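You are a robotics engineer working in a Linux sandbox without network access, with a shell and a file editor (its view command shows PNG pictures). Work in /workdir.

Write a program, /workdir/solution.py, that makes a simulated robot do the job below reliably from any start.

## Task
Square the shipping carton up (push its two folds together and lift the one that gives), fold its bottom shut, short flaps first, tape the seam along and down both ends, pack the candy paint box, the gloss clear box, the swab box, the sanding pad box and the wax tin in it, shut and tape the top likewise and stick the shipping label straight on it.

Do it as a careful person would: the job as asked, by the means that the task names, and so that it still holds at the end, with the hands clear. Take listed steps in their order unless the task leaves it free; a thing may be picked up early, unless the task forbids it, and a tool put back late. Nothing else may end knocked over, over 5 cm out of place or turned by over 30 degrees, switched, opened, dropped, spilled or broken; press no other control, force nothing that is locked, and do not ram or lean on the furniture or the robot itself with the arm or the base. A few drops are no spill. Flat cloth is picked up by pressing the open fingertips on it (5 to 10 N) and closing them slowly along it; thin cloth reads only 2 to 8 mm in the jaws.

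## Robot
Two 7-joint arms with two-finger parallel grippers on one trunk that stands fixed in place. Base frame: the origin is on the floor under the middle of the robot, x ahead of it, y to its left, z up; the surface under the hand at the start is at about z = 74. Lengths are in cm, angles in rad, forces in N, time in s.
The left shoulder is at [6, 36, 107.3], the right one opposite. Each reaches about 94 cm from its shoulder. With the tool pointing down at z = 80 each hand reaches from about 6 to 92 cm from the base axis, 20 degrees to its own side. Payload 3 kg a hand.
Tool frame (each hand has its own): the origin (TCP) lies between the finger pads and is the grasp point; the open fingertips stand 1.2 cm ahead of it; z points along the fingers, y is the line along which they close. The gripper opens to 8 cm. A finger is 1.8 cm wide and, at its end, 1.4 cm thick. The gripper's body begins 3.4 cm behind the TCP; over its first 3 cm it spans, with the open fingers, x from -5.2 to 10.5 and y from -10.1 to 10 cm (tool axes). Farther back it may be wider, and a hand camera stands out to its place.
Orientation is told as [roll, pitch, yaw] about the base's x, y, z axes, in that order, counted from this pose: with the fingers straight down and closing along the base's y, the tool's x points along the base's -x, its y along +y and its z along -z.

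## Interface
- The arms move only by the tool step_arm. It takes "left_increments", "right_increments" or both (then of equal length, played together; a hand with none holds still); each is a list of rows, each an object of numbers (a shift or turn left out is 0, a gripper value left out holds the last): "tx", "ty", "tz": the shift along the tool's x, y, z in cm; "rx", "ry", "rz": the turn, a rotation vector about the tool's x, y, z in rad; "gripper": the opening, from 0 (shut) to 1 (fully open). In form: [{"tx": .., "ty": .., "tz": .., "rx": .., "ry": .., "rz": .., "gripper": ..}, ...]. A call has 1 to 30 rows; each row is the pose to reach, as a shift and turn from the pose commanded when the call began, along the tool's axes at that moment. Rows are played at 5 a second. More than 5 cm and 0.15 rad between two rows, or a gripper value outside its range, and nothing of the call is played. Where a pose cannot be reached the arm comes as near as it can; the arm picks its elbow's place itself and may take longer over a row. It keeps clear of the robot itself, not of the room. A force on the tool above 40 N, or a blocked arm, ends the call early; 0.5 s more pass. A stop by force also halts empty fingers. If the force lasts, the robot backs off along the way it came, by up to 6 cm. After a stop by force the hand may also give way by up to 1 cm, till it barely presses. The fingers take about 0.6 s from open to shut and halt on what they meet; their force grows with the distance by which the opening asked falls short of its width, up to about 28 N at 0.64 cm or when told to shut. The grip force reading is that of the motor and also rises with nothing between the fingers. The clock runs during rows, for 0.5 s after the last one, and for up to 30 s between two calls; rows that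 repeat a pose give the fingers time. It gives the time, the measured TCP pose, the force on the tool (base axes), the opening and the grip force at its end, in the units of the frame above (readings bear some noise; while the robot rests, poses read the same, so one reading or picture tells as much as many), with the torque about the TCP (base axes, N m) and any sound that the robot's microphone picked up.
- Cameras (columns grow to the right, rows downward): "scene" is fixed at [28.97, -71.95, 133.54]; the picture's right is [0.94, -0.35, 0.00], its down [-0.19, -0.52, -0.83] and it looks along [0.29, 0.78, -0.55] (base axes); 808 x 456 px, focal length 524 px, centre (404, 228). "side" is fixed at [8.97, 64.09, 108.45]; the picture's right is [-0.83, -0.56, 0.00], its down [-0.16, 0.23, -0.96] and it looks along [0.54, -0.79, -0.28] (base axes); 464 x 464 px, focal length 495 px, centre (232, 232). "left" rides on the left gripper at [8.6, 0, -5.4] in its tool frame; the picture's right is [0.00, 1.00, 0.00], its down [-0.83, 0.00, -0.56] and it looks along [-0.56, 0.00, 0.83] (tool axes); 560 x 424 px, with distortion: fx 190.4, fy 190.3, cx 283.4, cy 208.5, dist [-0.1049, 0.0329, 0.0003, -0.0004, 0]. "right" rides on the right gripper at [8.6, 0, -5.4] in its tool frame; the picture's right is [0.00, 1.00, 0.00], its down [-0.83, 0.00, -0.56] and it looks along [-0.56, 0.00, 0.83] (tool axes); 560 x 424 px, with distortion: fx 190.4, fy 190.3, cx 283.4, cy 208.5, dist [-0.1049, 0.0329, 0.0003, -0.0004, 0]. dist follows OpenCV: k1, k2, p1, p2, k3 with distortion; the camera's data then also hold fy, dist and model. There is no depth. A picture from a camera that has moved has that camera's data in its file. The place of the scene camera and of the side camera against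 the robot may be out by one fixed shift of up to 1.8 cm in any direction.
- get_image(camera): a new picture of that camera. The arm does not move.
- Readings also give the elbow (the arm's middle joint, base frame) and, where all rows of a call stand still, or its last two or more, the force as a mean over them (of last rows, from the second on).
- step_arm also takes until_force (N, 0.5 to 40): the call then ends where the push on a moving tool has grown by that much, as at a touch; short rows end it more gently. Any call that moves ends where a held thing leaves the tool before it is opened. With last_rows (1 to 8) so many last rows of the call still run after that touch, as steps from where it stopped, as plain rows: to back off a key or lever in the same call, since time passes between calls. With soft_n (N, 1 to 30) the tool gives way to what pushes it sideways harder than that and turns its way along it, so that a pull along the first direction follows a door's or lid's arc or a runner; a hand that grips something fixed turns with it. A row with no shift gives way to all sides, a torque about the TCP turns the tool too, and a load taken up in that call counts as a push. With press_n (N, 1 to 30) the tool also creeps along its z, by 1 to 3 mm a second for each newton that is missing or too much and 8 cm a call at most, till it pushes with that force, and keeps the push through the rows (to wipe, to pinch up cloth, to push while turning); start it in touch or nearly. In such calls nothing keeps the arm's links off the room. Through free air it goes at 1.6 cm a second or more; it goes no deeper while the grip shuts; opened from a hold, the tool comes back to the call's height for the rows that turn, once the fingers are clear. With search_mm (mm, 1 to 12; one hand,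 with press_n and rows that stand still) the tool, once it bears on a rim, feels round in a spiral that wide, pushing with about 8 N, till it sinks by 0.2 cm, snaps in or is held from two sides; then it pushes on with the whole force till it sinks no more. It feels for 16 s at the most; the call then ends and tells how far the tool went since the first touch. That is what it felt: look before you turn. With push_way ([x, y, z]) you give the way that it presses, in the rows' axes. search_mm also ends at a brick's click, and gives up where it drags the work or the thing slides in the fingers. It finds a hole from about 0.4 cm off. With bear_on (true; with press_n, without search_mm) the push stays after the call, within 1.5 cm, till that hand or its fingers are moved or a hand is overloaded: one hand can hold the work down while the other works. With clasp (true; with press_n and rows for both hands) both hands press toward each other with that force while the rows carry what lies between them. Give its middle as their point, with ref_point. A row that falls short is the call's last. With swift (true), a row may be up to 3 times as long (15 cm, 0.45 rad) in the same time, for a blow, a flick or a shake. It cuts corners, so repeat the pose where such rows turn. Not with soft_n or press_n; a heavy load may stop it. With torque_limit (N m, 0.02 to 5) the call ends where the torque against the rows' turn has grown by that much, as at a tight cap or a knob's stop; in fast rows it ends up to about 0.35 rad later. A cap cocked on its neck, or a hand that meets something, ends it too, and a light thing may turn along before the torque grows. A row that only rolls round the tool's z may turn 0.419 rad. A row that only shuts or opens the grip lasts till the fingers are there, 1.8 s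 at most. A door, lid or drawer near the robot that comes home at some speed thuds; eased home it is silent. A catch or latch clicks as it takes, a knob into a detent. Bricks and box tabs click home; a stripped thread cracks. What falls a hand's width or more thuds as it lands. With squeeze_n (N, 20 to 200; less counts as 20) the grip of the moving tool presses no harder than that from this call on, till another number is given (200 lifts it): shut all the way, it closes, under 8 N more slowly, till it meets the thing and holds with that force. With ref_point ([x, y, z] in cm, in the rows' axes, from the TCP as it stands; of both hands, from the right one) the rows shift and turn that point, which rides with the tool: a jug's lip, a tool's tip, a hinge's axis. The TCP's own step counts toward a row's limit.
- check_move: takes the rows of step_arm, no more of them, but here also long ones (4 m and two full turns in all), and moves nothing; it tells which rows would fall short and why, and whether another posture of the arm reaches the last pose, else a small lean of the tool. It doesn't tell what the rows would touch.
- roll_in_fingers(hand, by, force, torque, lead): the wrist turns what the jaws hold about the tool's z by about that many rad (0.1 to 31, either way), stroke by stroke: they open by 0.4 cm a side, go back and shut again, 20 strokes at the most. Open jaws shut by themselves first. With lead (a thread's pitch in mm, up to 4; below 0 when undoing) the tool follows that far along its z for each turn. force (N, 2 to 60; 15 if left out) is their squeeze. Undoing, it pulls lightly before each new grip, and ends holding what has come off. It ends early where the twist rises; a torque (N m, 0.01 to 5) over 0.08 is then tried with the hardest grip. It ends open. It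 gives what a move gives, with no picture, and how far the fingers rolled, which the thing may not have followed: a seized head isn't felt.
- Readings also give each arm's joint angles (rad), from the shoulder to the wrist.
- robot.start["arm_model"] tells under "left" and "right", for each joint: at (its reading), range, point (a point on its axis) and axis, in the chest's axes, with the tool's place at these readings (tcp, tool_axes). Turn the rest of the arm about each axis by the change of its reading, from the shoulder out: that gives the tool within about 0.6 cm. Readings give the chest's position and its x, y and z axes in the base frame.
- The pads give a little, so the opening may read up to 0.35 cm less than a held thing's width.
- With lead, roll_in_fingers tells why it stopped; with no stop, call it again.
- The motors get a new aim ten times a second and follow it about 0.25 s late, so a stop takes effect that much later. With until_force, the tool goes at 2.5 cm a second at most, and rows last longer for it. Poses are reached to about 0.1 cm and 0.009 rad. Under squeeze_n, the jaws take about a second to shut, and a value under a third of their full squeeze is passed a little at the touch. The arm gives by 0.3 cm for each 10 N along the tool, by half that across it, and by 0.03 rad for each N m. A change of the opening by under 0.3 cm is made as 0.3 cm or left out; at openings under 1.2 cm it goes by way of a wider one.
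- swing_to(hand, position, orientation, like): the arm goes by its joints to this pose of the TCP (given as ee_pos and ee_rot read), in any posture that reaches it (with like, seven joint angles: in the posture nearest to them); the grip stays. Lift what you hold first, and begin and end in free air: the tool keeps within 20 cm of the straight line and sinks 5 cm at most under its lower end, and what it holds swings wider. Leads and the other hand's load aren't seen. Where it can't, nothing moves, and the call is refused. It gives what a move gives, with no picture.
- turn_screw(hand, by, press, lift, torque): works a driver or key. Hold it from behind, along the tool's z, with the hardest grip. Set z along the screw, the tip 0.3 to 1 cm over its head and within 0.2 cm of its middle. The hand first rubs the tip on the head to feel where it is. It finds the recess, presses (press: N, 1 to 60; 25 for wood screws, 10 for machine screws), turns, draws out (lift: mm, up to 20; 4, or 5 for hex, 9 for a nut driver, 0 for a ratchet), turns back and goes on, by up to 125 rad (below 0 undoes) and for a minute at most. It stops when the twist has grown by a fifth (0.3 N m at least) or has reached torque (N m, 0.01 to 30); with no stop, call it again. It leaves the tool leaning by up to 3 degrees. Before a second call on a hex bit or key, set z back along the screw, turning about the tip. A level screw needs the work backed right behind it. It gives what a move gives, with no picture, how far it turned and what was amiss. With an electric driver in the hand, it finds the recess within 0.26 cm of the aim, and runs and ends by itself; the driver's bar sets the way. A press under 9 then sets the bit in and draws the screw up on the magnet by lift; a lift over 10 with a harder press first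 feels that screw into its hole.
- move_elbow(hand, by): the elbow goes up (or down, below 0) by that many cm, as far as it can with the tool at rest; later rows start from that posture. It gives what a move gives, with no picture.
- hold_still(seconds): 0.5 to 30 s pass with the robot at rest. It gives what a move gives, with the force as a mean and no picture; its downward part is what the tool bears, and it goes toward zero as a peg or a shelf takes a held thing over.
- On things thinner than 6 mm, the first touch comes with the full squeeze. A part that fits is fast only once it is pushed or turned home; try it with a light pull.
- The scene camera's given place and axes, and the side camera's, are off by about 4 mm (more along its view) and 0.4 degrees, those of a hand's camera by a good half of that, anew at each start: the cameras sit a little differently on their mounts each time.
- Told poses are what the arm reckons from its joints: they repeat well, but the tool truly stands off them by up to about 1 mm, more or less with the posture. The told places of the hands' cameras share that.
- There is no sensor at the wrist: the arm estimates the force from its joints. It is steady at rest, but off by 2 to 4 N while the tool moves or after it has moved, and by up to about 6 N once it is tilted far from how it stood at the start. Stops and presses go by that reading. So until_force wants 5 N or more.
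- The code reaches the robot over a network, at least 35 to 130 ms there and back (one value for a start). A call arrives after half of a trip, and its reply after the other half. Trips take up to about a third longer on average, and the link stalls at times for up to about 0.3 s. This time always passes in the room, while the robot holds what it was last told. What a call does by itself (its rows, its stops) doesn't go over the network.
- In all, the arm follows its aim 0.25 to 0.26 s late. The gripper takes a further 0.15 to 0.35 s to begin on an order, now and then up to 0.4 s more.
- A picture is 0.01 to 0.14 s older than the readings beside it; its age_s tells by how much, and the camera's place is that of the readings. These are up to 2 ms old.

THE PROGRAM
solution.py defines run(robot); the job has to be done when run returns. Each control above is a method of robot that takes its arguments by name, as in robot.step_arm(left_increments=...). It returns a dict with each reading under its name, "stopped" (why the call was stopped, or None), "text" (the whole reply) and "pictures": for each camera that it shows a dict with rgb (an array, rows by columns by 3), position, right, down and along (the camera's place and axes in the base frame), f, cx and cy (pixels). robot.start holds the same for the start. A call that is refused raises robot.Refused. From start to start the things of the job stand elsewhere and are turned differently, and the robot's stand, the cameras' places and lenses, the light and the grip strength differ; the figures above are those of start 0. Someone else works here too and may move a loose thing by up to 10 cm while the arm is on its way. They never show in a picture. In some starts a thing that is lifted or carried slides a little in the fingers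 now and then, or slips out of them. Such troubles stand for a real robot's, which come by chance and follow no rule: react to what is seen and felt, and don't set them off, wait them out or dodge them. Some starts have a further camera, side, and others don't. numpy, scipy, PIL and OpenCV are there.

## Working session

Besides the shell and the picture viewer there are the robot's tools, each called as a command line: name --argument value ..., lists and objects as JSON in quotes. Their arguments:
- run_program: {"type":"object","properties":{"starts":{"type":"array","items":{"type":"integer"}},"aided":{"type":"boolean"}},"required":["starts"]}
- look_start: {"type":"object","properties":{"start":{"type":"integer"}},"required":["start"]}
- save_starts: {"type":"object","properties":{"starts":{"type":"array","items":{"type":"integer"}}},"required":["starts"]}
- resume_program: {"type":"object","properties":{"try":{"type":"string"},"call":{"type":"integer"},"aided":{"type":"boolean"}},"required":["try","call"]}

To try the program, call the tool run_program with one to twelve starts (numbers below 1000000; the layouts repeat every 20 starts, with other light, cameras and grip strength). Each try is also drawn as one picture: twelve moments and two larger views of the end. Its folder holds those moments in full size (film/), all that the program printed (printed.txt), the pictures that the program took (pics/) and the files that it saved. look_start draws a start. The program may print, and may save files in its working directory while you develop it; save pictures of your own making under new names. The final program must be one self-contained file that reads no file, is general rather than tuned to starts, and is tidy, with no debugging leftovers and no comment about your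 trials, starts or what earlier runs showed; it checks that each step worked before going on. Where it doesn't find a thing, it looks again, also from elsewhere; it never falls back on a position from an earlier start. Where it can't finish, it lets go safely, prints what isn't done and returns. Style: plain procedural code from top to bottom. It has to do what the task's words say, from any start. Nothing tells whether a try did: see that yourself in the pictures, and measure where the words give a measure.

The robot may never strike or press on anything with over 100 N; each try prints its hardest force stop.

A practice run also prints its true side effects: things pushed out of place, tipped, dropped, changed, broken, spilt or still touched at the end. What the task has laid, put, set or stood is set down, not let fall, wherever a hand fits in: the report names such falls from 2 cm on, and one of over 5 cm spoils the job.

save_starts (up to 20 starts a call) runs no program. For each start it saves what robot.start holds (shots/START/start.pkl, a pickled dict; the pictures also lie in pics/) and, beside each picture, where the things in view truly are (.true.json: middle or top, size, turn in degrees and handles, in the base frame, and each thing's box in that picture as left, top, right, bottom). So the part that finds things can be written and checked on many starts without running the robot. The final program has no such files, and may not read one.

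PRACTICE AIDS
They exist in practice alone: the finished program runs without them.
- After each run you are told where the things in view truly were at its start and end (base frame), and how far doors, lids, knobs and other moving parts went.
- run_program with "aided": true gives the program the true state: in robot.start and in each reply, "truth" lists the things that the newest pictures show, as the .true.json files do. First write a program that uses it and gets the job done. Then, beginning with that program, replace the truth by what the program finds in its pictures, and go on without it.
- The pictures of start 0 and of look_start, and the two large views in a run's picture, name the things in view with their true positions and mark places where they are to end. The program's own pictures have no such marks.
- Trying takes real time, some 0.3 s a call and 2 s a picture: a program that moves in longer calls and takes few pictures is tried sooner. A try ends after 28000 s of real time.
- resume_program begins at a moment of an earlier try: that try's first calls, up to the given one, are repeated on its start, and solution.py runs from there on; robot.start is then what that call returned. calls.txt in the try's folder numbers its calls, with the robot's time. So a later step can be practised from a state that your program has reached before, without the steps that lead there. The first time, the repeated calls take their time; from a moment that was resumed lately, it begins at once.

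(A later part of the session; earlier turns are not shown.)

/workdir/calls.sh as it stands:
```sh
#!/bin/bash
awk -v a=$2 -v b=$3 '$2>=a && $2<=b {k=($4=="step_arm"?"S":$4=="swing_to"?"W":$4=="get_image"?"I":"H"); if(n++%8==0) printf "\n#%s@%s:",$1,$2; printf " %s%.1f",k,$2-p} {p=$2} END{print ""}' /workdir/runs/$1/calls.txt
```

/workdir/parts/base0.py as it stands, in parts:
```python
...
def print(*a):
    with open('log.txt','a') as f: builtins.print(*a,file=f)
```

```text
truly, at the start (base frame, cm): shipping carton middle [46.6, -7.7, 74.2], turned -93.0 degrees; candy paint box middle [41.4, 23.6, 76.7], turned 3.0 degrees; shipping carton inside top [42.2, -7.5, 82.8], turned -93.0 degrees; gloss clear box middle [57.4, 24.3, 76.7], turned 3.0 degrees; swab box middle [40.4, 13.5, 75.9], turned 3.0 degrees; sanding pad box middle [51.7, 14.1, 76.3], turned 3.0 degrees; wax tin middle [62.1, 14.6, 76.1], turned -87.0 degrees; shipping label middle [68.8, -28.1, 81.5], turned -102.0 degrees; shipping carton back wall middle [45.9, -24.7, 75.2], turned to 178.0 degrees (shut 90.0, open 0.0); shipping carton right wall middle [45.7, -28.2, 74.5], turned to 2.0 degrees (shut 90.0, open 0.0); shipping carton back top flap middle [55.2, -25.1, 75.2], turned to 0.0 degrees (shut 90.0, open 0.0); shipping carton back bottom flap middle [36.5, -24.2, 75.2], turned to 0.0 degrees (shut 90.0, open 0.0); shipping carton right bottom flap middle [36.7, -27.8, 74.5], turned to -0.0 degrees (shut 90.0, open 0.0); shipping carton front top flap middle [56.0, -8.1, 74.2], turned to 0.0 degrees (shut 90.0, open 0.0); shipping carton left wall middle [46.8, -4.2, 74.9], turned to 2.0 degrees (shut 90.0, open 0.0); shipping carton front bottom flap middle [37.3, -7.3, 74.2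], turned to 0.0 degrees (shut 90.0, open 0.0)
truly, at the end (base frame, cm): shipping carton middle [58.6, -5.3, 79.2], turned -90.0 degrees; candy paint box middle [52.9, -3.0, 76.5], turned 1.0 degrees; shipping carton inside top [50.0, -5.2, 74.8], turned -90.0 degrees; gloss clear box middle [47.5, -7.4, 76.4], turned 0.0 degrees; swab box middle [54.2, -5.3, 79.5], turned -1.0 degrees; sanding pad box middle [45.5, -5.9, 79.9], turned 0.0 degrees; wax tin middle [53.0, -5.2, 81.9], turned -8.0 degrees; shipping label middle [46.0, -8.2, 84.5], turned 1.0 degrees; shipping carton right top flap middle [49.7, -13.4, 83.8], turned to 91.5 degrees (shut 90.0, open 0.0); shipping carton left top flap middle [50.2, 2.3, 83.9], turned to 90.6 degrees (shut 90.0, open 0.0); shipping carton back top flap middle [45.6, -5.8, 84.3], turned to 90.1 degrees (shut 90.0, open 0.0); shipping carton front top flap middle [54.3, -5.3, 84.3], turned to 90.2 degrees (shut 90.0, open 0.0); shipping carton right wall middle [49.9, -17.7, 79.2], turned to 87.8 degrees (shut 90.0, open 0.0); shipping carton left wall middle [50.0, 6.6, 79.2], turned to 87.8 degrees (shut 90.0, open 0.0); shipping carton back wall middle [41.3, -5.8, 79.2], turned to 92.2 degrees (shut 90.0, open 0.0); shipping carton right bottom flap middle [49.7, -13.4, 74.5], turned to 89.7 degrees (shut 90.0, open 0.0)
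truly, parts that move: shipping carton back wall turns from 90 (shut) to 0 (open) degrees: 178 at the start, 45.1 to 178 on the way, 92.2 at the end; shipping carton right wall turns from 90 (shut) to 0 (open) degrees: 2 at the start, 2 to 134.9 on the way, 87.8 at the end; shipping carton back top flap turns from 90 (shut) to 0 (open) degrees: 0 at the start, 0 to 90.3 on the way, 90.1 at the end; shipping carton back bottom flap turns from 90 (shut) to 0 (open) degrees: 0 at the start, 0 to 90.4 on the way, 90 at the end; shipping carton right bottom flap turns from 90 (shut) to 0 (open) degrees: -0 at the start, -0 to 153 on the way, 89.7 at the end; shipping carton front top flap turns from 90 (shut) to 0 (open) degrees: 0 at the start, -1.2 to 90.3 on the way, 90.2 at the end; shipping carton left wall turns from 90 (shut) to 0 (open) degrees: 2 at the start, 2 to 134.9 on the way, 87.8 at the end; shipping carton front bottom flap turns from 90 (shut) to 0 (open) degrees: 0 at the start, 0 to 90.3 on the way, 90 at the end
The carton is packed, taped and labelled.

start 67: the program ran to its end; ended at 1413 s after 635 calls; force stops 0; side effects: none; picture: runs/109_start67/film.png
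truly, at the start (base frame, cm): shipping carton middle [47.8, -11.1, 74.2], turned -78.0 degrees; candy paint box middle [38.3, 24.1, 76.7], turned 3.0 degrees; shipping carton inside top [43.4, -12.0, 82.8], turned -78.0 degrees; gloss clear box middle [54.3, 25.0, 76.7], turned 3.0 degrees; swab box middle [37.4, 14.1, 75.9], turned 3.0 degrees; sanding pad box middle [48.7, 14.7, 76.3], turned 3.0 degrees; wax tin middle [59.0, 15.3, 76.1], turned -87.0 degrees; shipping label middle [68.6, -29.7, 81.5], turned -75.0 degrees; shipping carton back top flap middle [60.5, -25.7, 75.2], turned to 0.0 degrees (shut 90.0, open 0.0); shipping carton back wall middle [51.3, -27.7, 75.2], turned to 178.0 degrees (shut 90.0, open 0.0); goods board middle [47.6, 19.1, 74.4], turned -87.0 degrees; shipping carton right top flap middle [60.9, -29.2, 74.5], turned to -0.0 degrees (shut 90.0, open 0.0); shipping carton right wall middle [52.1, -31.1, 74.5], turned to 2.0 degrees (shut 90.0, open 0.0); label feeder middle [71.1, -29.0, 77.7], turned -75.0 degrees; carton leaflet middle [84.2, 4.4, 87.3], turned -85.0 degrees; shipping carton back bottom flap middle [42.1, -29.6, 75.2], turned to 0.0 degrees (shut 90.0, open 0.0)
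truly, at the end (base frame, cm): shipping carton middle [58.6, -5.6, 79.2], turned -91.0 degrees; candy paint box middle [52.8, -3.3, 76.5], turned 1.0 degrees; shipping carton inside top [49.9, -5.4, 74.8], turned -91.0 degrees; gloss clear box middle [47.4, -7.8, 76.4], turned 1.0 degrees; swab box middle [54.1, -5.3, 79.5], turned 0.0 degrees; sanding pad box middle [45.4, -6.1, 79.9], turned 0.0 degrees; wax tin middle [52.8, -5.4, 81.9], turned -7.0 degrees; shipping label middle [45.8, -8.3, 84.5], turned 0.0 degrees; shipping carton right top flap middle [49.7, -13.5, 83.9], turned to 89.9 degrees (shut 90.0, open 0.0); shipping carton left top flap middle [50.1, 2.2, 83.9], turned to 89.9 degrees (shut 90.0, open 0.0); shipping carton back top flap middle [45.5, -5.8, 84.3], turned to 90.1 degrees (shut 90.0, open 0.0); shipping carton front top flap middle [54.2, -5.5, 84.3], turned to 90.2 degrees (shut 90.0, open 0.0); shipping carton right wall middle [49.7, -17.9, 79.2], turned to 88.4 degrees (shut 90.0, open 0.0); shipping carton left wall middle [50.0, 6.5, 79.2], turned to 88.4 degrees (shut 90.0, open 0.0); shipping carton back wall middle [41.2, -5.8, 79.2], turned to 91.6 degrees (shut 90.0, open 0.0); shipping carton left bottom flap middle [50.1, 2.2, 74.5], turned to 89.7 degrees (shut 90.0, open 0.0)
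truly, parts that move: shipping carton back top flap turns from 90 (shut) to 0 (open) degrees: 0 at the start, 0 to 90.3 on the way, 90.1 at the end; shipping carton back wall turns from 90 (shut) to 0 (open) degrees: 178 at the start, 45.3 to 178 on the way, 91.6 at the end; shipping carton right top flap turns from 90 (shut) to 0 (open) degrees: -0 at the start, -0.3 to 148.3 on the way, 89.9 at the end; shipping carton right wall turns from 90 (shut) to 0 (open) degrees: 2 at the start, 2 to 134.7 on the way, 88.4 at the end; shipping carton back bottom flap turns from 90 (shut) to 0 (open) degrees: 0 at the start, 0 to 90.3 on the way, 90 at the end; shipping carton front top flap turns from 90 (shut) to 0 (open) degrees: 0 at the start, 0 to 90.3 on the way, 90.2 at the end; shipping carton right bottom flap turns from 90 (shut) to 0 (open) degrees: -0 at the start, -0 to 148.8 on the way, 89.7 at the end; shipping carton left bottom flap turns from 90 (shut) to 0 (open) degrees: 0 at the start, 0 to 147 on the way, 89.7 at the end
The carton is packed, taped and labelled.

start 68: the program ran to its end; ended at 1576 s after 707 calls; force stops 1, the hardest at 40 N; side effects: none; picture: runs/109_start68/film.png
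truly, at the start (base frame, cm): shipping carton middle [43.8, -7.2, 74.2], turned -95.0 degrees; candy paint box middle [42.5, 24.7, 76.7], turned 1.0 degrees; shipping carton inside top [39.4, -6.8, 82.8], turned -95.0 degrees; gloss clear box middle [58.5, 24.8, 76.7], turned 1.0 degrees; swab box middle [41.1, 14.7, 75.9], turned 1.0 degrees; sanding pad box middle [52.4, 14.8, 76.3], turned 1.0 degrees; wax tin middle [62.8, 14.9, 76.1], turned -89.0 degrees; shipping label middle [71.5, -27.8, 81.5], turned -78.0 degrees; shipping carton back top flap middle [51.6, -25.0, 75.2], turned to 0.0 degrees (shut 90.0, open 0.0); shipping carton right top flap middle [50.9, -28.4, 74.5], turned to -0.0 degrees (shut 90.0, open 0.0); shipping carton back wall middle [42.3, -24.1, 75.2], turned to 178.0 degrees (shut 90.0, open 0.0); goods board middle [51.5, 19.3, 74.4], turned -89.0 degrees; shipping carton right wall middle [41.9, -27.6, 74.5], turned to 2.0 degrees (shut 90.0, open 0.0); shipping carton front top flap middle [53.1, -8.1, 74.2], turned to 0.0 degrees (shut 90.0, open 0.0); shipping carton left top flap middle [53.1, -4.5, 74.9], turned to 0.0 degrees (shut 90.0, open 0.0); shipping carton left wall middle [44.1, -3.7, 74.9], turned to 2.0 degrees (shut 90.0, open 0.0)
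truly, at the end (base frame, cm): shipping carton middle [58.8, -5.2, 79.2], turned -90.0 degrees; candy paint box middle [52.9, -3.1, 76.5], turned 1.0 degrees; shipping carton inside top [50.1, -5.2, 74.8], turned -90.0 degrees; gloss clear box middle [47.9, -7.5, 76.4], turned 0.0 degrees; swab box middle [54.3, -5.0, 79.5], turned 0.0 degrees; sanding pad box middle [45.7, -6.0, 79.9], turned 0.0 degrees; wax tin middle [53.1, -5.2, 81.9], turned -9.0 degrees; shipping label middle [45.9, -8.1, 84.5], turned 0.0 degrees; shipping carton right top flap middle [49.9, -13.4, 83.9], turned to 90.8 degrees (shut 90.0, open 0.0); shipping carton left top flap middle [50.3, 2.4, 83.9], turned to 89.9 degrees (shut 90.0, open 0.0); shipping carton back top flap middle [45.8, -5.8, 84.3], turned to 90.1 degrees (shut 90.0, open 0.0); shipping carton front top flap middle [54.5, -5.2, 84.3], turned to 90.2 degrees (shut 90.0, open 0.0); shipping carton right wall middle [50.0, -17.7, 79.2], turned to 87.8 degrees (shut 90.0, open 0.0); shipping carton left wall middle [50.2, 6.7, 79.2], turned to 87.8 degrees (shut 90.0, open 0.0); shipping carton back wall middle [41.4, -5.7, 79.2], turned to 92.2 degrees (shut 90.0, open 0.0); shipping carton right bottom flap middle [49.9, -13.4, 74.5], turned to 89.7 degrees (shut 90.0, open 0.0)
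truly, parts that move: shipping carton back top flap turns from 90 (shut) to 0 (open) degrees: 0 at the start, 0 to 90.3 on the way, 90.1 at the end; shipping carton right top flap turns from 90 (shut) to 0 (open) degrees: -0 at the start, -0.6 to 149.7 on the way, 90.8 at the end; shipping carton back wall turns from 90 (shut) to 0 (open) degrees: 178 at the start, 45 to 178 on the way, 92.2 at the end; shipping carton right wall turns from 90 (shut) to 0 (open) degrees: 2 at the start, 2 to 135 on the way, 87.8 at the end; shipping carton front top flap turns from 90 (shut) to 0 (open) degrees: 0 at the start, -0.4 to 90.3 on the way, 90.2 at the end; shipping carton left top flap turns from 90 (shut) to 0 (open) degrees: 0 at the start, 0 to 147.6 on the way, 89.9 at the end; shipping carton left wall turns from 90 (shut) to 0 (open) degrees: 2 at the start, 2 to 135 on the way, 87.8 at the end; shipping carton back bottom flap turns from 90 (shut) to 0 (open) degrees: 0 at the start, 0 to 90.3 on the way, 90 at the end
Trouble while trying to tape the bottom: a swing ended early: stopped (left hand): the force on the tool passed its limit at 40 N (the readings are from after the stop); the commanded pose is now the measured one
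The carton is packed, taped and labelled.

start 69: the program ran to its end; ended at 1458 s after 667 calls; force stops 1, the hardest at 40 N; side effects: none; picture: runs/109_start69/film.png
truly, at the start (base frame, cm): shipping carton middle [44.2, -4.5, 74.2], turned -88.0 degrees; candy paint box middle [38.6, 24.5, 76.7], turned 2.0 degrees; shipping carton inside top [39.7, -4.7, 82.8], turned -88.0 degrees; gloss clear box middle [54.6, 25.1, 76.7], turned 2.0 degrees; swab box middle [37.4, 14.4, 75.9], turned 2.0 degrees; sanding pad box middle [48.7, 14.8, 76.3], turned 2.0 degrees; wax tin middle [59.1, 15.2, 76.1], turned -88.0 degrees; shipping label middle [69.8, -27.4, 81.5], turned -103.0 degrees; goods board middle [47.8, 19.3, 74.4], turned -88.0 degrees; shipping carton left top flap middle [53.0, -0.7, 74.9], turned to 0.0 degrees (shut 90.0, open 0.0); shipping carton back top flap middle [54.1, -21.2, 75.2], turned to 0.0 degrees (shut 90.0, open 0.0); shipping carton left wall middle [44.0, -1.0, 74.9], turned to 2.0 degrees (shut 90.0, open 0.0); carton leaflet middle [82.8, 5.1, 87.3], turned -97.0 degrees; shipping carton front top flap middle [53.5, -4.2, 74.2], turned to 0.0 degrees (shut 90.0, open 0.0); shipping carton back wall middle [44.8, -21.5, 75.2], turned to 178.0 degrees (shut 90.0, open 0.0); label feeder middle [72.3, -28.0, 77.7], turned -103.0 degrees
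truly, at the end (base frame, cm): shipping carton middle [58.7, -5.4, 79.2], turned -90.0 degrees; candy paint box middle [52.9, -3.2, 76.5], turned 1.0 degrees; shipping carton inside top [50.0, -5.4, 74.8], turned -90.0 degrees; gloss clear box middle [47.6, -7.7, 76.5], turned 0.0 degrees; swab box middle [54.3, -5.5, 79.5], turned 1.0 degrees; sanding pad box middle [45.4, -5.7, 79.9], turned -1.0 degrees; wax tin middle [53.4, -5.6, 81.9], turned -7.0 degrees; shipping label middle [45.9, -8.1, 84.5], turned 0.0 degrees; shipping carton right top flap middle [49.9, -13.4, 83.9], turned to 89.9 degrees (shut 90.0, open 0.0); shipping carton left top flap middle [50.2, 2.3, 83.9], turned to 89.9 degrees (shut 90.0, open 0.0); shipping carton back top flap middle [45.7, -5.7, 84.3], turned to 90.1 degrees (shut 90.0, open 0.0); shipping carton front top flap middle [54.4, -5.4, 84.3], turned to 90.2 degrees (shut 90.0, open 0.0); shipping carton right wall middle [50.0, -17.7, 79.2], turned to 88.7 degrees (shut 90.0, open 0.0); shipping carton left wall middle [50.1, 6.6, 79.2], turned to 88.7 degrees (shut 90.0, open 0.0); shipping carton back wall middle [41.4, -5.7, 79.2], turned to 91.3 degrees (shut 90.0, open 0.0); shipping carton left bottom flap middle [50.2, 2.3, 74.5], turned to 89.7 degrees (shut 90.0, open 0.0)
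truly, parts that move: shipping carton left top flap turns from 90 (shut) to 0 (open) degrees: 0 at the start, 0 to 146.5 on the way, 89.9 at the end; shipping carton back top flap turns from 90 (shut) to 0 (open) degrees: 0 at the start, 0 to 90.3 on the way, 90.1 at the end; shipping carton left wall turns from 90 (shut) to 0 (open) degrees: 2 at the start, 2 to 135 on the way, 88.7 at the end; shipping carton front top flap turns from 90 (shut) to 0 (open) degrees: 0 at the start, 0 to 90.3 on the way, 90.2 at the end; shipping carton back wall turns from 90 (shut) to 0 (open) degrees: 178 at the start, 45 to 178 on the way, 91.3 at the end; shipping carton back bottom flap turns from 90 (shut) to 0 (open) degrees: 0 at the start, 0 to 90.3 on the way, 90 at the end; shipping carton left bottom flap turns from 90 (shut) to 0 (open) degrees: 0 at the start, 0 to 146.1 on the way, 89.7 at the end; shipping carton front bottom flap turns from 90 (shut) to 0 (open) degrees: 0 at the start, 0 to 90.3 on the way, 90 at the end
Trouble while trying to square the carton up: a move ended early: stopped in row 15 (left hand): the force on the tool passed its limit at 40 N (the readings are from after the stop); the commanded pose is now the measured one
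The carton is packed, taped and labelled.

start 70: the program ran to its end; ended at 1412 s after 645 calls; force stops 0; side effects: none; picture: runs/109_start70/film.png
truly, at the start (base frame, cm): shipping carton middle [44.8, -7.5, 74.2], turned -96.0 degrees; candy paint box middle [41.8, 25.5, 76.7], turned -7.0 degrees; shipping carton inside top [40.4, -7.1, 82.8], turned -96.0 degrees; gloss clear box middle [57.7, 23.5, 76.7], turned -7.0 degrees; swab box middle [39.1, 15.7, 75.9], turned -7.0 degrees; sanding pad box middle [50.3, 14.3, 76.3], turned -7.0 degrees; wax tin middle [60.6, 13.0, 76.1], turned -97.0 degrees; shipping label middle [66.9, -27.3, 81.5], turned -95.0 degrees; shipping carton back top flap middle [52.4, -25.4, 75.2], turned to 0.0 degrees (shut 90.0, open 0.0); label feeder middle [69.4, -27.5, 77.7], turned -95.0 degrees; shipping carton front top flap middle [54.1, -8.5, 74.2], turned to 0.0 degrees (shut 90.0, open 0.0); shipping carton left top flap middle [54.1, -5.0, 74.9], turned to 0.0 degrees (shut 90.0, open 0.0); shipping carton right top flap middle [51.6, -28.8, 74.5], turned to -0.0 degrees (shut 90.0, open 0.0); shipping carton back wall middle [43.0, -24.4, 75.2], turned to 178.0 degrees (shut 90.0, open 0.0); shipping carton left wall middle [45.1, -4.0, 74.9], turned to 2.0 degrees (shut 90.0, open 0.0); shipping carton right wall middle [42.7, -27.9, 74.5], turned to 2.0 degrees (shut 90.0, open 0.0)
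truly, at the end (base frame, cm): shipping carton middle [58.6, -5.4, 79.2], turned -91.0 degrees; candy paint box middle [52.7, -3.2, 76.5], turned 0.0 degrees; shipping carton inside top [49.9, -5.4, 74.8], turned -91.0 degrees; gloss clear box middle [47.3, -7.5, 76.5], turned -1.0 degrees; swab box middle [54.0, -5.7, 79.5], turned 1.0 degrees; sanding pad box middle [45.3, -5.8, 79.9], turned -1.0 degrees; wax tin middle [53.1, -5.6, 81.9], turned -16.0 degrees; shipping label middle [45.9, -8.3, 84.5], turned 0.0 degrees; shipping carton right top flap middle [49.8, -13.4, 83.9], turned to 89.9 degrees (shut 90.0, open 0.0); shipping carton left top flap middle [50.1, 2.3, 83.9], turned to 89.9 degrees (shut 90.0, open 0.0); shipping carton back top flap middle [45.6, -5.7, 84.3], turned to 90.1 degrees (shut 90.0, open 0.0); shipping carton front top flap middle [54.3, -5.4, 84.3], turned to 90.2 degrees (shut 90.0, open 0.0); shipping carton right wall middle [49.8, -17.7, 79.2], turned to 88.8 degrees (shut 90.0, open 0.0); shipping carton left wall middle [50.0, 6.7, 79.2], turned to 88.8 degrees (shut 90.0, open 0.0); shipping carton back wall middle [41.3, -5.6, 79.2], turned to 91.2 degrees (shut 90.0, open 0.0); shipping carton right bottom flap middle [49.8, -13.4, 74.5], turned to 89.7 degrees (shut 90.0, open 0.0)
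truly, parts that move: shipping carton back top flap turns from 90 (shut) to 0 (open) degrees: 0 at the start, -0.1 to 90.3 on the way, 90.1 at the end; shipping carton front top flap turns from 90 (shut) to 0 (open) degrees: 0 at the start, 0 to 90.3 on the way, 90.2 at the end; shipping carton left top flap turns from 90 (shut) to 0 (open) degrees: 0 at the start, 0 to 146 on the way, 89.9 at the end; shipping carton right top flap turns from 90 (shut) to 0 (open) degrees: -0 at the start, -0.1 to 147 on the way, 89.9 at the end; shipping carton back wall turns from 90 (shut) to 0 (open) degrees: 178 at the start, 45 to 178 on the way, 91.2 at the end; shipping carton left wall turns from 90 (shut) to 0 (open) degrees: 2 at the start, 2 to 135 on the way, 88.8 at the end; shipping carton right wall turns from 90 (shut) to 0 (open) degrees: 2 at the start, 2 to 135 on the way, 88.8 at the end; shipping carton right bottom flap turns from 90 (shut) to 0 (open) degrees: -0 at the start, -0 to 146.5 on the way, 89.7 at the end
The carton is packed, taped and labelled.

start 71: the program ran to its end; ended at 1583 s after 716 calls; force stops 0; side effects: none; picture: runs/109_start71/film.png
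truly, at the start (base frame, cm): shipping carton middle [45.3, -7.9, 74.2], turned -100.0 degrees; candy paint box middle [39.6, 23.3, 76.7], turned 8.0 degrees; shipping carton inside top [40.9, -7.1, 82.8], turned -100.0 degrees; gloss clear box middle [55.4, 25.5, 76.7], turned 8.0 degrees; swab box middle [39.5, 13.2, 75.9], turned 8.0 degrees; sanding pad box middle [50.7, 14.8, 76.3], turned 8.0 degrees; wax tin middle [61.0, 16.3, 76.1], turned -82.0 degrees; shipping label middle [68.3, -27.9, 81.5], turned -104.0 degrees; shipping carton front top flap middle [54.5, -9.6, 74.2], turned to 0.0 degrees (shut 90.0, open 0.0); shipping carton left top flap middle [54.8, -6.1, 74.9], turned to 0.0 degrees (shut 90.0, open 0.0); shipping carton back top flap middle [51.5, -26.3, 75.2], turned to 0.0 degrees (shut 90.0, open 0.0); shipping carton left wall middle [45.9, -4.4, 74.9], turned to 2.0 degrees (shut 90.0, open 0.0); goods board middle [49.2, 19.1, 74.4], turned -82.0 degrees; shipping carton back wall middle [42.2, -24.6, 75.2], turned to 178.0 degrees (shut 90.0, open 0.0); shipping carton front bottom flap middle [36.1, -6.2, 74.2], turned to 0.0 degrees (shut 90.0, open 0.0); shipping carton left bottom flap middle [37.1, -2.8, 74.9], turned to 0.0 degrees (shut 90.0, open 0.0)
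truly, at the end (base frame, cm): shipping carton middle [58.7, -5.5, 79.2], turned -91.0 degrees; candy paint box middle [53.0, -3.4, 76.5], turned 1.0 degrees; shipping carton inside top [50.0, -5.4, 74.8], turned -91.0 degrees; gloss clear box middle [47.4, -7.9, 76.5], turned 0.0 degrees; swab box middle [54.5, -5.6, 79.5], turned 1.0 degrees; sanding pad box middle [45.3, -6.2, 79.9], turned -1.0 degrees; wax tin middle [53.4, -5.6, 81.9], turned -3.0 degrees; shipping label middle [45.9, -8.7, 84.5], turned 0.0 degrees; shipping carton right top flap middle [49.8, -13.6, 83.9], turned to 89.9 degrees (shut 90.0, open 0.0); shipping carton left top flap middle [50.3, 2.2, 83.9], turned to 89.9 degrees (shut 90.0, open 0.0); shipping carton back top flap middle [45.7, -6.0, 84.3], turned to 90.1 degrees (shut 90.0, open 0.0); shipping carton front top flap middle [54.4, -5.4, 84.3], turned to 90.1 degrees (shut 90.0, open 0.0); shipping carton right wall middle [49.9, -17.9, 79.2], turned to 87.8 degrees (shut 90.0, open 0.0); shipping carton left wall middle [50.2, 6.5, 79.2], turned to 87.8 degrees (shut 90.0, open 0.0); shipping carton back wall middle [41.4, -5.9, 79.2], turned to 92.2 degrees (shut 90.0, open 0.0); shipping carton left bottom flap middle [50.3, 2.2, 74.5], turned to 89.7 degrees (shut 90.0, open 0.0)
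truly, parts that move: shipping carton front top flap turns from 90 (shut) to 0 (open) degrees: 0 at the start, -0.4 to 90.3 on the way, 90.1 at the end; shipping carton left top flap turns from 90 (shut) to 0 (open) degrees: 0 at the start, 0 to 146 on the way, 89.9 at the end; shipping carton back top flap turns from 90 (shut) to 0 (open) degrees: 0 at the start, 0 to 90.3 on the way, 90.1 at the end; shipping carton left wall turns from 90 (shut) to 0 (open) degrees: 2 at the start, 2 to 134.9 on the way, 87.8 at the end; shipping carton back wall turns from 90 (shut) to 0 (open) degrees: 178 at the start, 45.1 to 178 on the way, 92.2 at the end; shipping carton front bottom flap turns from 90 (shut) to 0 (open) degrees: 0 at the start, 0 to 90.3 on the way, 90 at the end; shipping carton left bottom flap turns from 90 (shut) to 0 (open) degrees: 0 at the start, 0 to 149.2 on the way, 89.7 at the end; shipping carton back bottom flap turns from 90 (shut) to 0 (open) degrees: 0 at the start, 0 to 90.2 on the way, 90 at the end
The tape gun slipped out of the fingers: a swing ended early: stopped (right hand): the held thing left the tool; the commanded pose is now the measured one
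The carton is packed, taped and labelled.

start 72: the program ran to its end; ended at 1649 s after 767 calls; force stops 1, the hardest at 40 N; side effects: none; picture: runs/109_start72/film.png
truly, at the start (base frame, cm): shipping carton middle [46.5, -9.3, 74.2], turned -91.0 degrees; candy paint box middle [39.0, 25.2, 76.7], turned 2.0 degrees; shipping carton inside top [42.1, -9.2, 82.8], turned -91.0 degrees; gloss clear box middle [55.0, 25.7, 76.7], turned 2.0 degrees; swab box middle [37.8, 15.2, 75.9], turned 2.0 degrees; sanding pad box middle [49.1, 15.5, 76.3], turned 2.0 degrees; wax tin middle [59.5, 15.8, 76.1], turned -88.0 degrees; shipping label middle [68.6, -28.7, 81.5], turned -83.0 degrees; label feeder middle [71.2, -28.3, 77.7], turned -83.0 degrees; shipping carton back top flap middle [55.7, -26.4, 75.2], turned to 0.0 degrees (shut 90.0, open 0.0); goods board middle [48.2, 20.0, 74.4], turned -88.0 degrees; shipping carton back wall middle [46.3, -26.3, 75.2], turned to 178.0 degrees (shut 90.0, open 0.0); shipping carton right wall middle [46.2, -29.8, 74.5], turned to 2.0 degrees (shut 90.0, open 0.0); shipping carton front top flap middle [55.9, -9.4, 74.2], turned to 0.0 degrees (shut 90.0, open 0.0); red tape gun middle [50.1, -45.5, 76.9], turned 4.0 degrees; shipping carton left top flap middle [55.6, -5.9, 74.9], turned to 0.0 degrees (shut 90.0, open 0.0)
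truly, at the end (base frame, cm): shipping carton middle [58.6, -5.2, 79.2], turned -90.0 degrees; candy paint box middle [52.8, -3.1, 76.5], turned 1.0 degrees; shipping carton inside top [49.9, -5.1, 74.8], turned -90.0 degrees; gloss clear box middle [47.5, -7.5, 76.5], turned 1.0 degrees; swab box middle [54.0, -5.2, 79.5], turned 0.0 degrees; sanding pad box middle [45.4, -5.9, 79.9], turned 0.0 degrees; wax tin middle [52.8, -5.2, 81.9], turned -9.0 degrees; shipping label middle [45.7, -8.2, 84.5], turned 1.0 degrees; shipping carton right top flap middle [49.7, -13.3, 83.9], turned to 89.9 degrees (shut 90.0, open 0.0); shipping carton left top flap middle [50.0, 2.4, 83.9], turned to 89.9 degrees (shut 90.0, open 0.0); shipping carton back top flap middle [45.5, -5.8, 84.3], turned to 90.1 degrees (shut 90.0, open 0.0); shipping carton front top flap middle [54.2, -5.1, 84.3], turned to 90.2 degrees (shut 90.0, open 0.0); shipping carton right wall middle [49.9, -17.7, 79.2], turned to 87.8 degrees (shut 90.0, open 0.0); shipping carton left wall middle [49.9, 6.7, 79.2], turned to 87.8 degrees (shut 90.0, open 0.0); shipping carton back wall middle [41.2, -5.8, 79.2], turned to 92.2 degrees (shut 90.0, open 0.0); shipping carton right bottom flap middle [49.7, -13.3, 74.5], turned to 89.7 degrees (shut 90.0, open 0.0)
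truly, parts that move: shipping carton back top flap turns from 90 (shut) to 0 (open) degrees: 0 at the start, 0 to 90.3 on the way, 90.1 at the end; shipping carton back wall turns from 90 (shut) to 0 (open) degrees: 178 at the start, 45.2 to 178 on the way, 92.2 at the end; shipping carton right wall turns from 90 (shut) to 0 (open) degrees: 2 at the start, 2 to 134.8 on the way, 87.8 at the end; shipping carton front top flap turns from 90 (shut) to 0 (open) degrees: 0 at the start, 0 to 90.3 on the way, 90.2 at the end; shipping carton left top flap turns from 90 (shut) to 0 (open) degrees: 0 at the start, 0 to 146.7 on the way, 89.9 at the end; shipping carton right bottom flap turns from 90 (shut) to 0 (open) degrees: -0 at the start, -0 to 146.5 on the way, 89.7 at the end; shipping carton back bottom flap turns from 90 (shut) to 0 (open) degrees: 0 at the start, 0 to 90.3 on the way, 90 at the end; shipping carton left bottom flap turns from 90 (shut) to 0 (open) degrees: 0 at the start, 0 to 148.6 on the way, 89.7 at the end
Trouble while trying to tape the bottom: the tape gun slid in the fingers
Trouble while trying to tape the bottom: a move ended early: stopped in row 1 (left hand): the force on the tool passed its limit at 40 N (the readings are from after the stop); the commanded pose is now the measured one
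The carton is packed, taped and labelled.

start 73: the program ran to its end; ended at 1448 s after 643 calls; force stops 0; side effects: none; picture: runs/109_start73/film.png
truly, at the start (base frame, cm): shipping carton middle [48.1, -6.5, 74.2], turned -90.0 degrees; candy paint box middle [40.6, 25.0, 76.7], turned 0.0 degrees; shipping carton inside top [43.6, -6.5, 82.8], turned -90.0 degrees; gloss clear box middle [56.6, 25.0, 76.7], turned 0.0 degrees; swab box middle [39.1, 15.0, 75.9], turned 0.0 degrees; sanding pad box middle [50.4, 15.0, 76.3], turned 0.0 degrees; wax tin middle [60.8, 15.0, 76.1], turned -90.0 degrees; shipping label middle [69.0, -28.0, 81.5], turned -90.0 degrees; shipping carton back top flap middle [57.5, -23.5, 75.2], turned to 0.0 degrees (shut 90.0, open 0.0); shipping carton back wall middle [48.1, -23.5, 75.2], turned to 178.0 degrees (shut 90.0, open 0.0); shipping carton right wall middle [48.1, -27.0, 74.5], turned to 2.0 degrees (shut 90.0, open 0.0); label feeder middle [71.6, -28.0, 77.7], turned -90.0 degrees; shipping carton front top flap middle [57.5, -6.5, 74.2], turned to 0.0 degrees (shut 90.0, open 0.0); shipping carton back bottom flap middle [38.7, -23.5, 75.2], turned to 0.0 degrees (shut 90.0, open 0.0); shipping carton right bottom flap middle [39.1, -27.0, 74.5], turned to -0.0 degrees (shut 90.0, open 0.0); shipping carton left top flap middle [57.1, -3.0, 74.9], turned to 0.0 degrees (shut 90.0, open 0.0)
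truly, at the end (base frame, cm): shipping carton middle [58.7, -5.3, 79.2], turned -90.0 degrees; candy paint box middle [52.8, -3.2, 76.5], turned 0.0 degrees; shipping carton inside top [50.0, -5.3, 74.8], turned -90.0 degrees; gloss clear box middle [47.5, -7.6, 76.5], turned 0.0 degrees; swab box middle [54.3, -5.4, 79.5], turned 1.0 degrees; sanding pad box middle [45.5, -5.9, 79.9], turned -1.0 degrees; wax tin middle [53.3, -5.5, 81.9], turned -8.0 degrees; shipping label middle [45.8, -8.1, 84.5], turned 0.0 degrees; shipping carton left top flap middle [50.1, 2.4, 83.9], turned to 89.9 degrees (shut 90.0, open 0.0); shipping carton right top flap middle [49.9, -13.4, 83.9], turned to 89.9 degrees (shut 90.0, open 0.0); shipping carton back top flap middle [45.6, -5.7, 84.3], turned to 90.1 degrees (shut 90.0, open 0.0); shipping carton front top flap middle [54.4, -5.3, 84.3], turned to 90.2 degrees (shut 90.0, open 0.0); shipping carton left wall middle [50.0, 6.7, 79.2], turned to 88.4 degrees (shut 90.0, open 0.0); shipping carton right wall middle [50.0, -17.7, 79.2], turned to 88.4 degrees (shut 90.0, open 0.0); shipping carton back wall middle [41.3, -5.7, 79.2], turned to 91.6 degrees (shut 90.0, open 0.0); shipping carton left bottom flap middle [50.1, 2.4, 74.5], turned to 89.7 degrees (shut 90.0, open 0.0)
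truly, parts that move: shipping carton back top flap turns from 90 (shut) to 0 (open) degrees: 0 at the start, -0.1 to 90.3 on the way, 90.1 at the end; shipping carton back wall turns from 90 (shut) to 0 (open) degrees: 178 at the start, 45.1 to 178 on the way, 91.6 at the end; shipping carton right wall turns from 90 (shut) to 0 (open) degrees: 2 at the start, 2 to 134.9 on the way, 88.4 at the end; shipping carton front top flap turns from 90 (shut) to 0 (open) degrees: 0 at the start, 0 to 90.3 on the way, 90.2 at the end; shipping carton back bottom flap turns from 90 (shut) to 0 (open) degrees: 0 at the start, 0 to 90.3 on the way, 90 at the end; shipping carton right bottom flap turns from 90 (shut) to 0 (open) degrees: -0 at the start, -0 to 144.9 on the way, 89.7 at the end; shipping carton left top flap turns from 90 (shut) to 0 (open) degrees: 0 at the start, 0 to 148.8 on the way, 89.9 at the end; shipping carton left bottom flap turns from 90 (shut) to 0 (open) degrees: 0 at the start, 0 to 150 on the way, 89.7 at the end
The carton is packed, taped and labelled.

start 74: the program ran to its end; ended at 1446 s after 659 calls; force stops 0; side effects: none; picture: runs/109_start74/film.png
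truly, at the start (base frame, cm): shipping carton middle [48.1, -6.5, 74.2], turned -90.0 degrees; candy paint box middle [40.6, 25.0, 76.7], turned 0.0 degrees; shipping carton inside top [43.6, -6.5, 82.8], turned -90.0 degrees; gloss clear box middle [56.6, 25.0, 76.7], turned 0.0 degrees; swab box middle [39.1, 15.0, 75.9], turned 0.0 degrees; sanding pad box middle [50.4, 15.0, 76.3], turned 0.0 degrees; wax tin middle [60.8, 15.0, 76.1], turned -90.0 degrees; shipping label middle [69.0, -28.0, 81.5], turned -90.0 degrees; shipping carton back wall middle [48.1, -23.5, 75.2], turned to 178.0 degrees (shut 90.0, open 0.0); shipping carton back top flap middle [57.5, -23.5, 75.2], turned to 0.0 degrees (shut 90.0, open 0.0); shipping carton front top flap middle [57.5, -6.5, 74.2], turned to 0.0 degrees (shut 90.0, open 0.0); shipping carton left wall middle [48.1, -3.0, 74.9], turned to 2.0 degrees (shut 90.0, open 0.0); shipping carton left top flap middle [57.1, -3.0, 74.9], turned to 0.0 degrees (shut 90.0, open 0.0); shipping carton right wall middle [48.1, -27.0, 74.5], turned to 2.0 degrees (shut 90.0, open 0.0); shipping carton back bottom flap middle [38.7, -23.5, 75.2], turned to 0.0 degrees (shut 90.0, open 0.0); shipping carton front bottom flap middle [38.7, -6.5, 74.2], turned to 0.0 degrees (shut 90.0, open 0.0)
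truly, at the end (base frame, cm): shipping carton middle [58.8, -5.2, 79.2], turned -90.0 degrees; candy paint box middle [52.9, -3.1, 76.5], turned 0.0 degrees; shipping carton inside top [50.2, -5.2, 74.8], turned -90.0 degrees; gloss clear box middle [47.8, -7.5, 76.5], turned 0.0 degrees; swab box middle [54.4, -5.2, 79.5], turned 1.0 degrees; sanding pad box middle [45.7, -5.9, 79.9], turned 0.0 degrees; wax tin middle [53.5, -5.3, 81.9], turned -9.0 degrees; shipping label middle [46.0, -8.3, 84.5], turned 1.0 degrees; shipping carton right top flap middle [50.0, -13.3, 83.8], turned to 91.0 degrees (shut 90.0, open 0.0); shipping carton left top flap middle [50.3, 2.5, 83.9], turned to 89.9 degrees (shut 90.0, open 0.0); shipping carton back top flap middle [45.8, -5.6, 84.3], turned to 90.1 degrees (shut 90.0, open 0.0); shipping carton front top flap middle [54.5, -5.2, 84.3], turned to 90.2 degrees (shut 90.0, open 0.0); shipping carton right wall middle [50.0, -17.6, 79.2], turned to 88.4 degrees (shut 90.0, open 0.0); shipping carton left wall middle [50.2, 6.8, 79.2], turned to 88.4 degrees (shut 90.0, open 0.0); shipping carton back wall middle [41.5, -5.6, 79.2], turned to 91.6 degrees (shut 90.0, open 0.0); shipping carton right bottom flap middle [50.0, -13.3, 74.5], turned to 89.7 degrees (shut 90.0, open 0.0)
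truly, parts that move: shipping carton back wall turns from 90 (shut) to 0 (open) degrees: 178 at the start, 45 to 178 on the way, 91.6 at the end; shipping carton back top flap turns from 90 (shut) to 0 (open) degrees: 0 at the start, 0 to 90.3 on the way, 90.1 at the end; shipping carton front top flap turns from 90 (shut) to 0 (open) degrees: 0 at the start, 0 to 90.3 on the way, 90.2 at the end; shipping carton left wall turns from 90 (shut) to 0 (open) degrees: 2 at the start, 2 to 135 on the way, 88.4 at the end; shipping carton left top flap turns from 90 (shut) to 0 (open) degrees: 0 at the start, 0 to 144.1 on the way, 89.9 at the end; shipping carton right wall turns from 90 (shut) to 0 (open) degrees: 2 at the start, 2 to 135 on the way, 88.4 at the end; shipping carton back bottom flap turns from 90 (shut) to 0 (open) degrees: 0 at the start, 0 to 90.3 on the way, 90 at the end; shipping carton front bottom flap turns from 90 (shut) to 0 (open) degrees: 0 at the start, 0 to 90.3 on the way, 90 at the end
The carton is packed, taped and labelled.
```

```bash
cd /workdir && python3 - <<'EOF'
from PIL import Image, ImageDraw
import glob
rs=sorted(glob.glob('/workdir/runs/109_*'))
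o=Image.new('RGB',(1280,4*260))
for k,r in enumerate(rs):
    a=Image.open(sorted(glob.glob(r+'/film/*.png'))[-1]).convert('RGB'); w,h=a.size
    o.paste(a.crop((int(w*.12),int(h*.1),int(w*.92),int(h*.95))).resize((426,260)),(426*(k%3),260*(k//3)))
    ImageDraw.Draw(o).text((426*(k%3)+3,260*(k//3)+3),r[-7:],fill='red')
o.save('/workdir/tmp/o.png')
EOF
```

```text
(no output)
```

View /workdir/tmp/o.png

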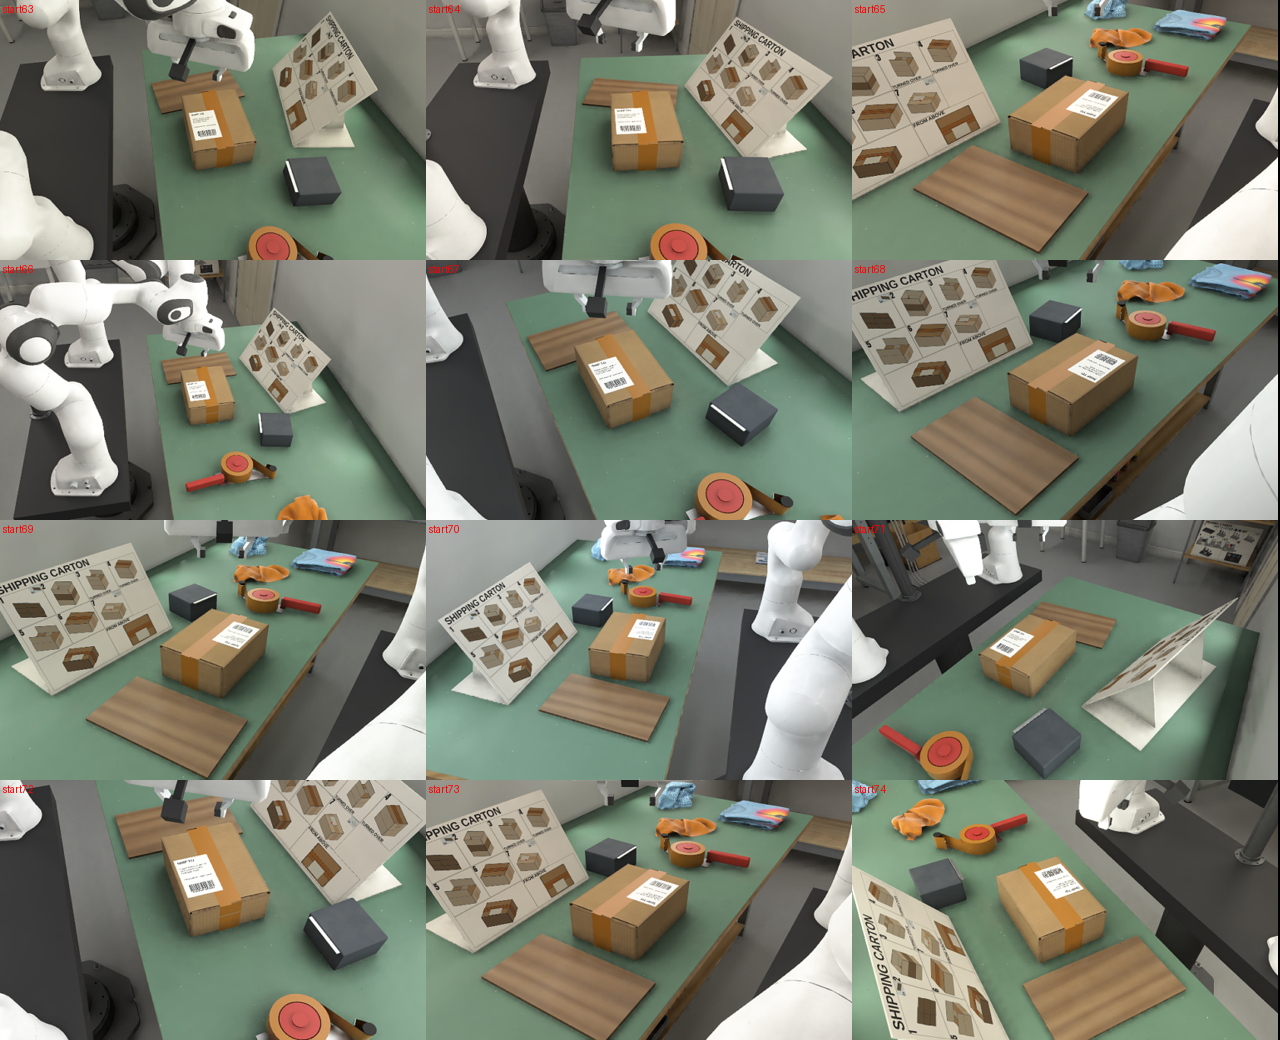

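```bash
cd /workdir && ./calls.sh 109_start68 400 480; ./calls.sh 109_start72 380 640
```

```text
#138@400.0: W1.7 W1.6 I0.2 I10.2 I0.2 W11.4 W1.4 W1.4
#146@426.6: I0.2 S1.6 S2.0 S1.9 W1.1 I0.3 W8.7 W2.0
#154@446.2: W2.0 W1.5 W1.8 W1.6 S1.5 I0.2 S4.1 S2.4
#162@459.5: I0.2 S2.3 I0.1 W2.2 W2.3 S1.0 W1.9 W1.8
#170@472.3: W1.2 S1.1 S1.4 W2.3 W1.6

#134@381.1: H8.6 S2.0 S2.2 W1.7 I0.1 W1.9 W1.5 I0.1
#142@401.1: I10.5 I0.1 W11.6 W1.3 W1.4 I0.1 S1.5 S2.0
#150@420.9: S1.8 W1.1 I0.1 W8.3 W2.0 W1.9 W1.7 W1.5
#158@439.2: W1.7 S1.5 I0.1 S4.1 S2.6 I0.1 S2.2 I0.1
#166@451.8: W1.9 W1.8 S1.6 W1.9 W1.5 W1.7 I0.1 S1.1
#174@462.8: S1.3 W1.6 W1.5 S3.1 I0.1 W2.5 W1.8 W1.9
#182@477.0: W1.7 W1.7 W1.8 S6.6 S2.3 S1.8 W1.8 W1.8
#190@496.4: W1.6 W1.8 W1.5 W1.6 W1.5 W1.3 I0.1 S7.5
#198@512.5: S0.8 S1.0 S0.7 W1.0 W1.2 W1.3 W1.2 I0.1
#206@521.0: W2.0 I0.1 W11.5 W1.4 W1.4 I0.1 S1.4 S2.0
#214@540.6: S1.7 W1.3 I0.1 W8.1 W1.9 W1.9 W1.8 W1.4
#222@558.7: W1.6 S1.1 I0.1 S4.0 S2.4 I0.1 S2.2 I0.1
#230@570.8: W2.1 W2.5 W1.7 W1.6 W1.7 I0.1 S1.1 S1.0
#238@581.9: S1.4 W1.5 W1.7 S3.0 I0.1 W1.7 W1.6 W1.8
#246@595.0: W1.7 W1.7 S6.4 S2.8 S1.8 W1.6 W2.3 W1.7
#254@615.3: W2.0 W2.2 W1.6 W1.5 W1.3 I0.1 S7.8 S0.8
#262@631.6: S1.0 S0.8 W0.9 W1.2 W1.9 W1.2 I0.1 W2.0
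#270@639.8: I0.1
```

```bash
cd /workdir && cat > solution.py <<'EOF'
def run(robot):
    for k in range(24):
        s = robot.hold_still(seconds=0.5)
        print(s['time_s'], s['left_ee_pos'], s['left_wrist_force'], s['left_ft_torque'], s['stopped'])
EOF
```

```text
(no output)
```

resume_program --try "105_start51" --call 169

```text
start 51: the program ran to its end; ended at 480 s after 24 calls; force stops 0; side effects: pk carton back bottom is still touched; pk carton front bottom is still touched; pk gun is still touched; picture: runs/110_start51/film.png
truly, at the start (base frame, cm): shipping carton middle [45.3, -7.9, 74.2], turned -100.0 degrees; candy paint box middle [39.6, 23.3, 76.7], turned 8.0 degrees; shipping carton inside top [40.9, -7.1, 82.8], turned -100.0 degrees; gloss clear box middle [55.4, 25.5, 76.7], turned 8.0 degrees; swab box middle [39.5, 13.2, 75.9], turned 8.0 degrees; sanding pad box middle [50.7, 14.8, 76.3], turned 8.0 degrees; wax tin middle [61.0, 16.3, 76.1], turned -82.0 degrees; shipping label middle [68.3, -27.9, 81.5], turned -104.0 degrees; goods board middle [49.2, 19.1, 74.4], turned -82.0 degrees; shipping carton back top flap middle [51.5, -26.3, 75.2], turned to 0.0 degrees (shut 90.0, open 0.0); shipping carton front top flap middle [54.5, -9.6, 74.2], turned to 0.0 degrees (shut 90.0, open 0.0); label feeder middle [70.9, -28.5, 77.7], turned -104.0 degrees; shipping carton left top flap middle [54.8, -6.1, 74.9], turned to 0.0 degrees (shut 90.0, open 0.0); shipping carton right top flap middle [50.4, -29.7, 74.5], turned to -0.0 degrees (shut 90.0, open 0.0); shipping carton back wall middle [42.2, -24.6, 75.2], turned to 178.0 degrees (shut 90.0, open 0.0); shipping carton left wall middle [45.9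, -4.4, 74.9], turned to 2.0 degrees (shut 90.0, open 0.0)
truly, at the end (base frame, cm): shipping carton middle [42.7, -11.5, 87.6], turned -79.0 degrees; candy paint box middle [39.6, 23.3, 76.7], turned 8.0 degrees; shipping carton inside top [51.2, -9.7, 92.1], turned -79.0 degrees; gloss clear box middle [55.4, 25.5, 76.7], turned 8.0 degrees; swab box middle [39.5, 13.2, 75.9], turned 9.0 degrees; sanding pad box middle [50.7, 14.8, 76.3], turned 8.0 degrees; wax tin middle [61.0, 16.3, 76.1], turned -82.0 degrees; shipping label middle [68.3, -27.9, 81.5], turned -104.0 degrees; shipping carton left bottom flap middle [49.6, -2.3, 92.3], turned to 90.0 degrees (shut 90.0, open 0.0); red tape gun middle [56.5, -44.0, 99.3], turned 42.0 degrees; shipping carton left wall middle [48.9, 2.0, 87.6], turned to 88.5 degrees (shut 90.0, open 0.0); shipping carton front bottom flap middle [47.0, -10.6, 92.7], turned to 90.3 degrees (shut 90.0, open 0.0); shipping carton back bottom flap middle [55.6, -9.3, 92.7], turned to 90.3 degrees (shut 90.0, open 0.0); shipping carton back wall middle [59.8, -8.4, 87.6], turned to 91.5 degrees (shut 90.0, open 0.0); shipping carton left top flap middle [48.9, 2.0, 78.6], turned to 0.0 degrees (shut 90.0, open 0.0); shipping carton right bottom flap middle [52.9, -17.6, 92.3], turned to 90.0 degrees (shut 90.0, open 0.0)
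truly, parts that move: shipping carton back top flap turns from 90 (shut) to 0 (open) degrees: 0 at the start, 0 to 0 on the way, 0 at the end; shipping carton front top flap turns from 90 (shut) to 0 (open) degrees: 0 at the start, 0 to 0 on the way, 0 at the end; shipping carton left top flap turns from 90 (shut) to 0 (open) degrees: 0 at the start, 0 to 0 on the way, 0 at the end; shipping carton right top flap turns from 90 (shut) to 0 (open) degrees: -0 at the start, -0 to -0 on the way, -0 at the end; shipping carton back wall turns from 90 (shut) to 0 (open) degrees: 178 at the start, 91.5 to 178 on the way, 91.5 at the end; shipping carton left wall turns from 90 (shut) to 0 (open) degrees: 2 at the start, 2 to 88.5 on the way, 88.5 at the end; shipping carton left bottom flap turns from 90 (shut) to 0 (open) degrees: 90 at the start, 90 to 90 on the way, 90 at the end; shipping carton front bottom flap turns from 90 (shut) to 0 (open) degrees: 90.3 at the start, 90.3 to 90.3 on the way, 90.3 at the end
455.6 [49.5, -0.3, 94.31] [-1.0, -2.2, 15.1] [-0.18, 0.21, 0.0] None
456.7 [49.51, -0.32, 94.31] [-1.3, -1.5, 15.8] [-0.19, 0.18, 0.04] None
457.8 [49.51, -0.32, 94.31] [-1.2, -1.6, 15.8] [-0.17, 0.18, 0.04] None
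458.8 [49.51, -0.32, 94.31] [-1.4, -1.7, 15.8] [-0.16, 0.18, 0.02] None
459.9 [49.51, -0.32, 94.31] [-1.4, -1.6, 15.7] [-0.18, 0.19, 0.03] None
460.9 [49.51, -0.32, 94.31] [-1.4, -1.7, 15.7] [-0.15, 0.17, 0.03] None
461.9 [49.51, -0.32, 94.31] [-1.2, -1.3, 15.7] [-0.2, 0.19, 0.01] None
463.0 [49.51, -0.32, 94.31] [-1.2, -1.6, 15.8] [-0.17, 0.2, 0.03] None
464.1 [49.51, -0.32, 94.31] [-1.5, -1.4, 15.7] [-0.17, 0.18, 0.03] None
465.1 [49.51, -0.32, 94.31] [-1.3, -1.5, 15.7] [-0.17, 0.2, 0.01] None
466.1 [49.51, -0.32, 94.31] [-1.3, -1.5, 15.7] [-0.17, 0.2, 0.03] None
467.2 [49.51, -0.31, 94.31] [-1.4, -1.5, 15.9] [-0.17, 0.18, 0.01] None
468.2 [49.51, -0.31, 94.31] [-1.3, -1.4, 15.8] [-0.18, 0.2, 0.01] None
469.3 [49.51, -0.31, 94.31] [-1.4, -1.6, 15.8] [-0.14, 0.17, 0.01] None
470.4 [49.51, -0.31, 94.31] [-1.3, -1.5, 15.7] [-0.15, 0.18, 0.02] None
471.4 [49.51, -0.31, 94.31] [-1.5, -1.4, 15.9] [-0.15, 0.17, 0.02] None
472.4 [49.51, -0.31, 94.31] [-1.4, -1.5, 15.7] [-0.17, 0.17, 0.02] None
473.5 [49.51, -0.31, 94.31] [-1.4, -1.5, 15.9] [-0.15, 0.19, 0.03] None
474.6 [49.51, -0.31, 94.31] [-1.3, -1.4, 15.7] [-0.16, 0.17, 0.03] None
475.6 [49.51, -0.31, 94.31] [-1.3, -1.3, 15.8] [-0.18, 0.19, 0.02] None
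476.6 [49.51, -0.31, 94.31] [-1.5, -1.5, 15.7] [-0.14, 0.18, 0.03] None
477.7 [49.51, -0.31, 94.31] [-1.5, -1.3, 15.7] [-0.15, 0.19, 0.01] None
478.8 [49.51, -0.31, 94.31] [-1.5, -1.3, 15.8] [-0.16, 0.17, 0.02] None
479.8 [49.51, -0.31, 94.31] [-1.5, -1.5, 15.8] [-0.15, 0.17, 0.03] None
```

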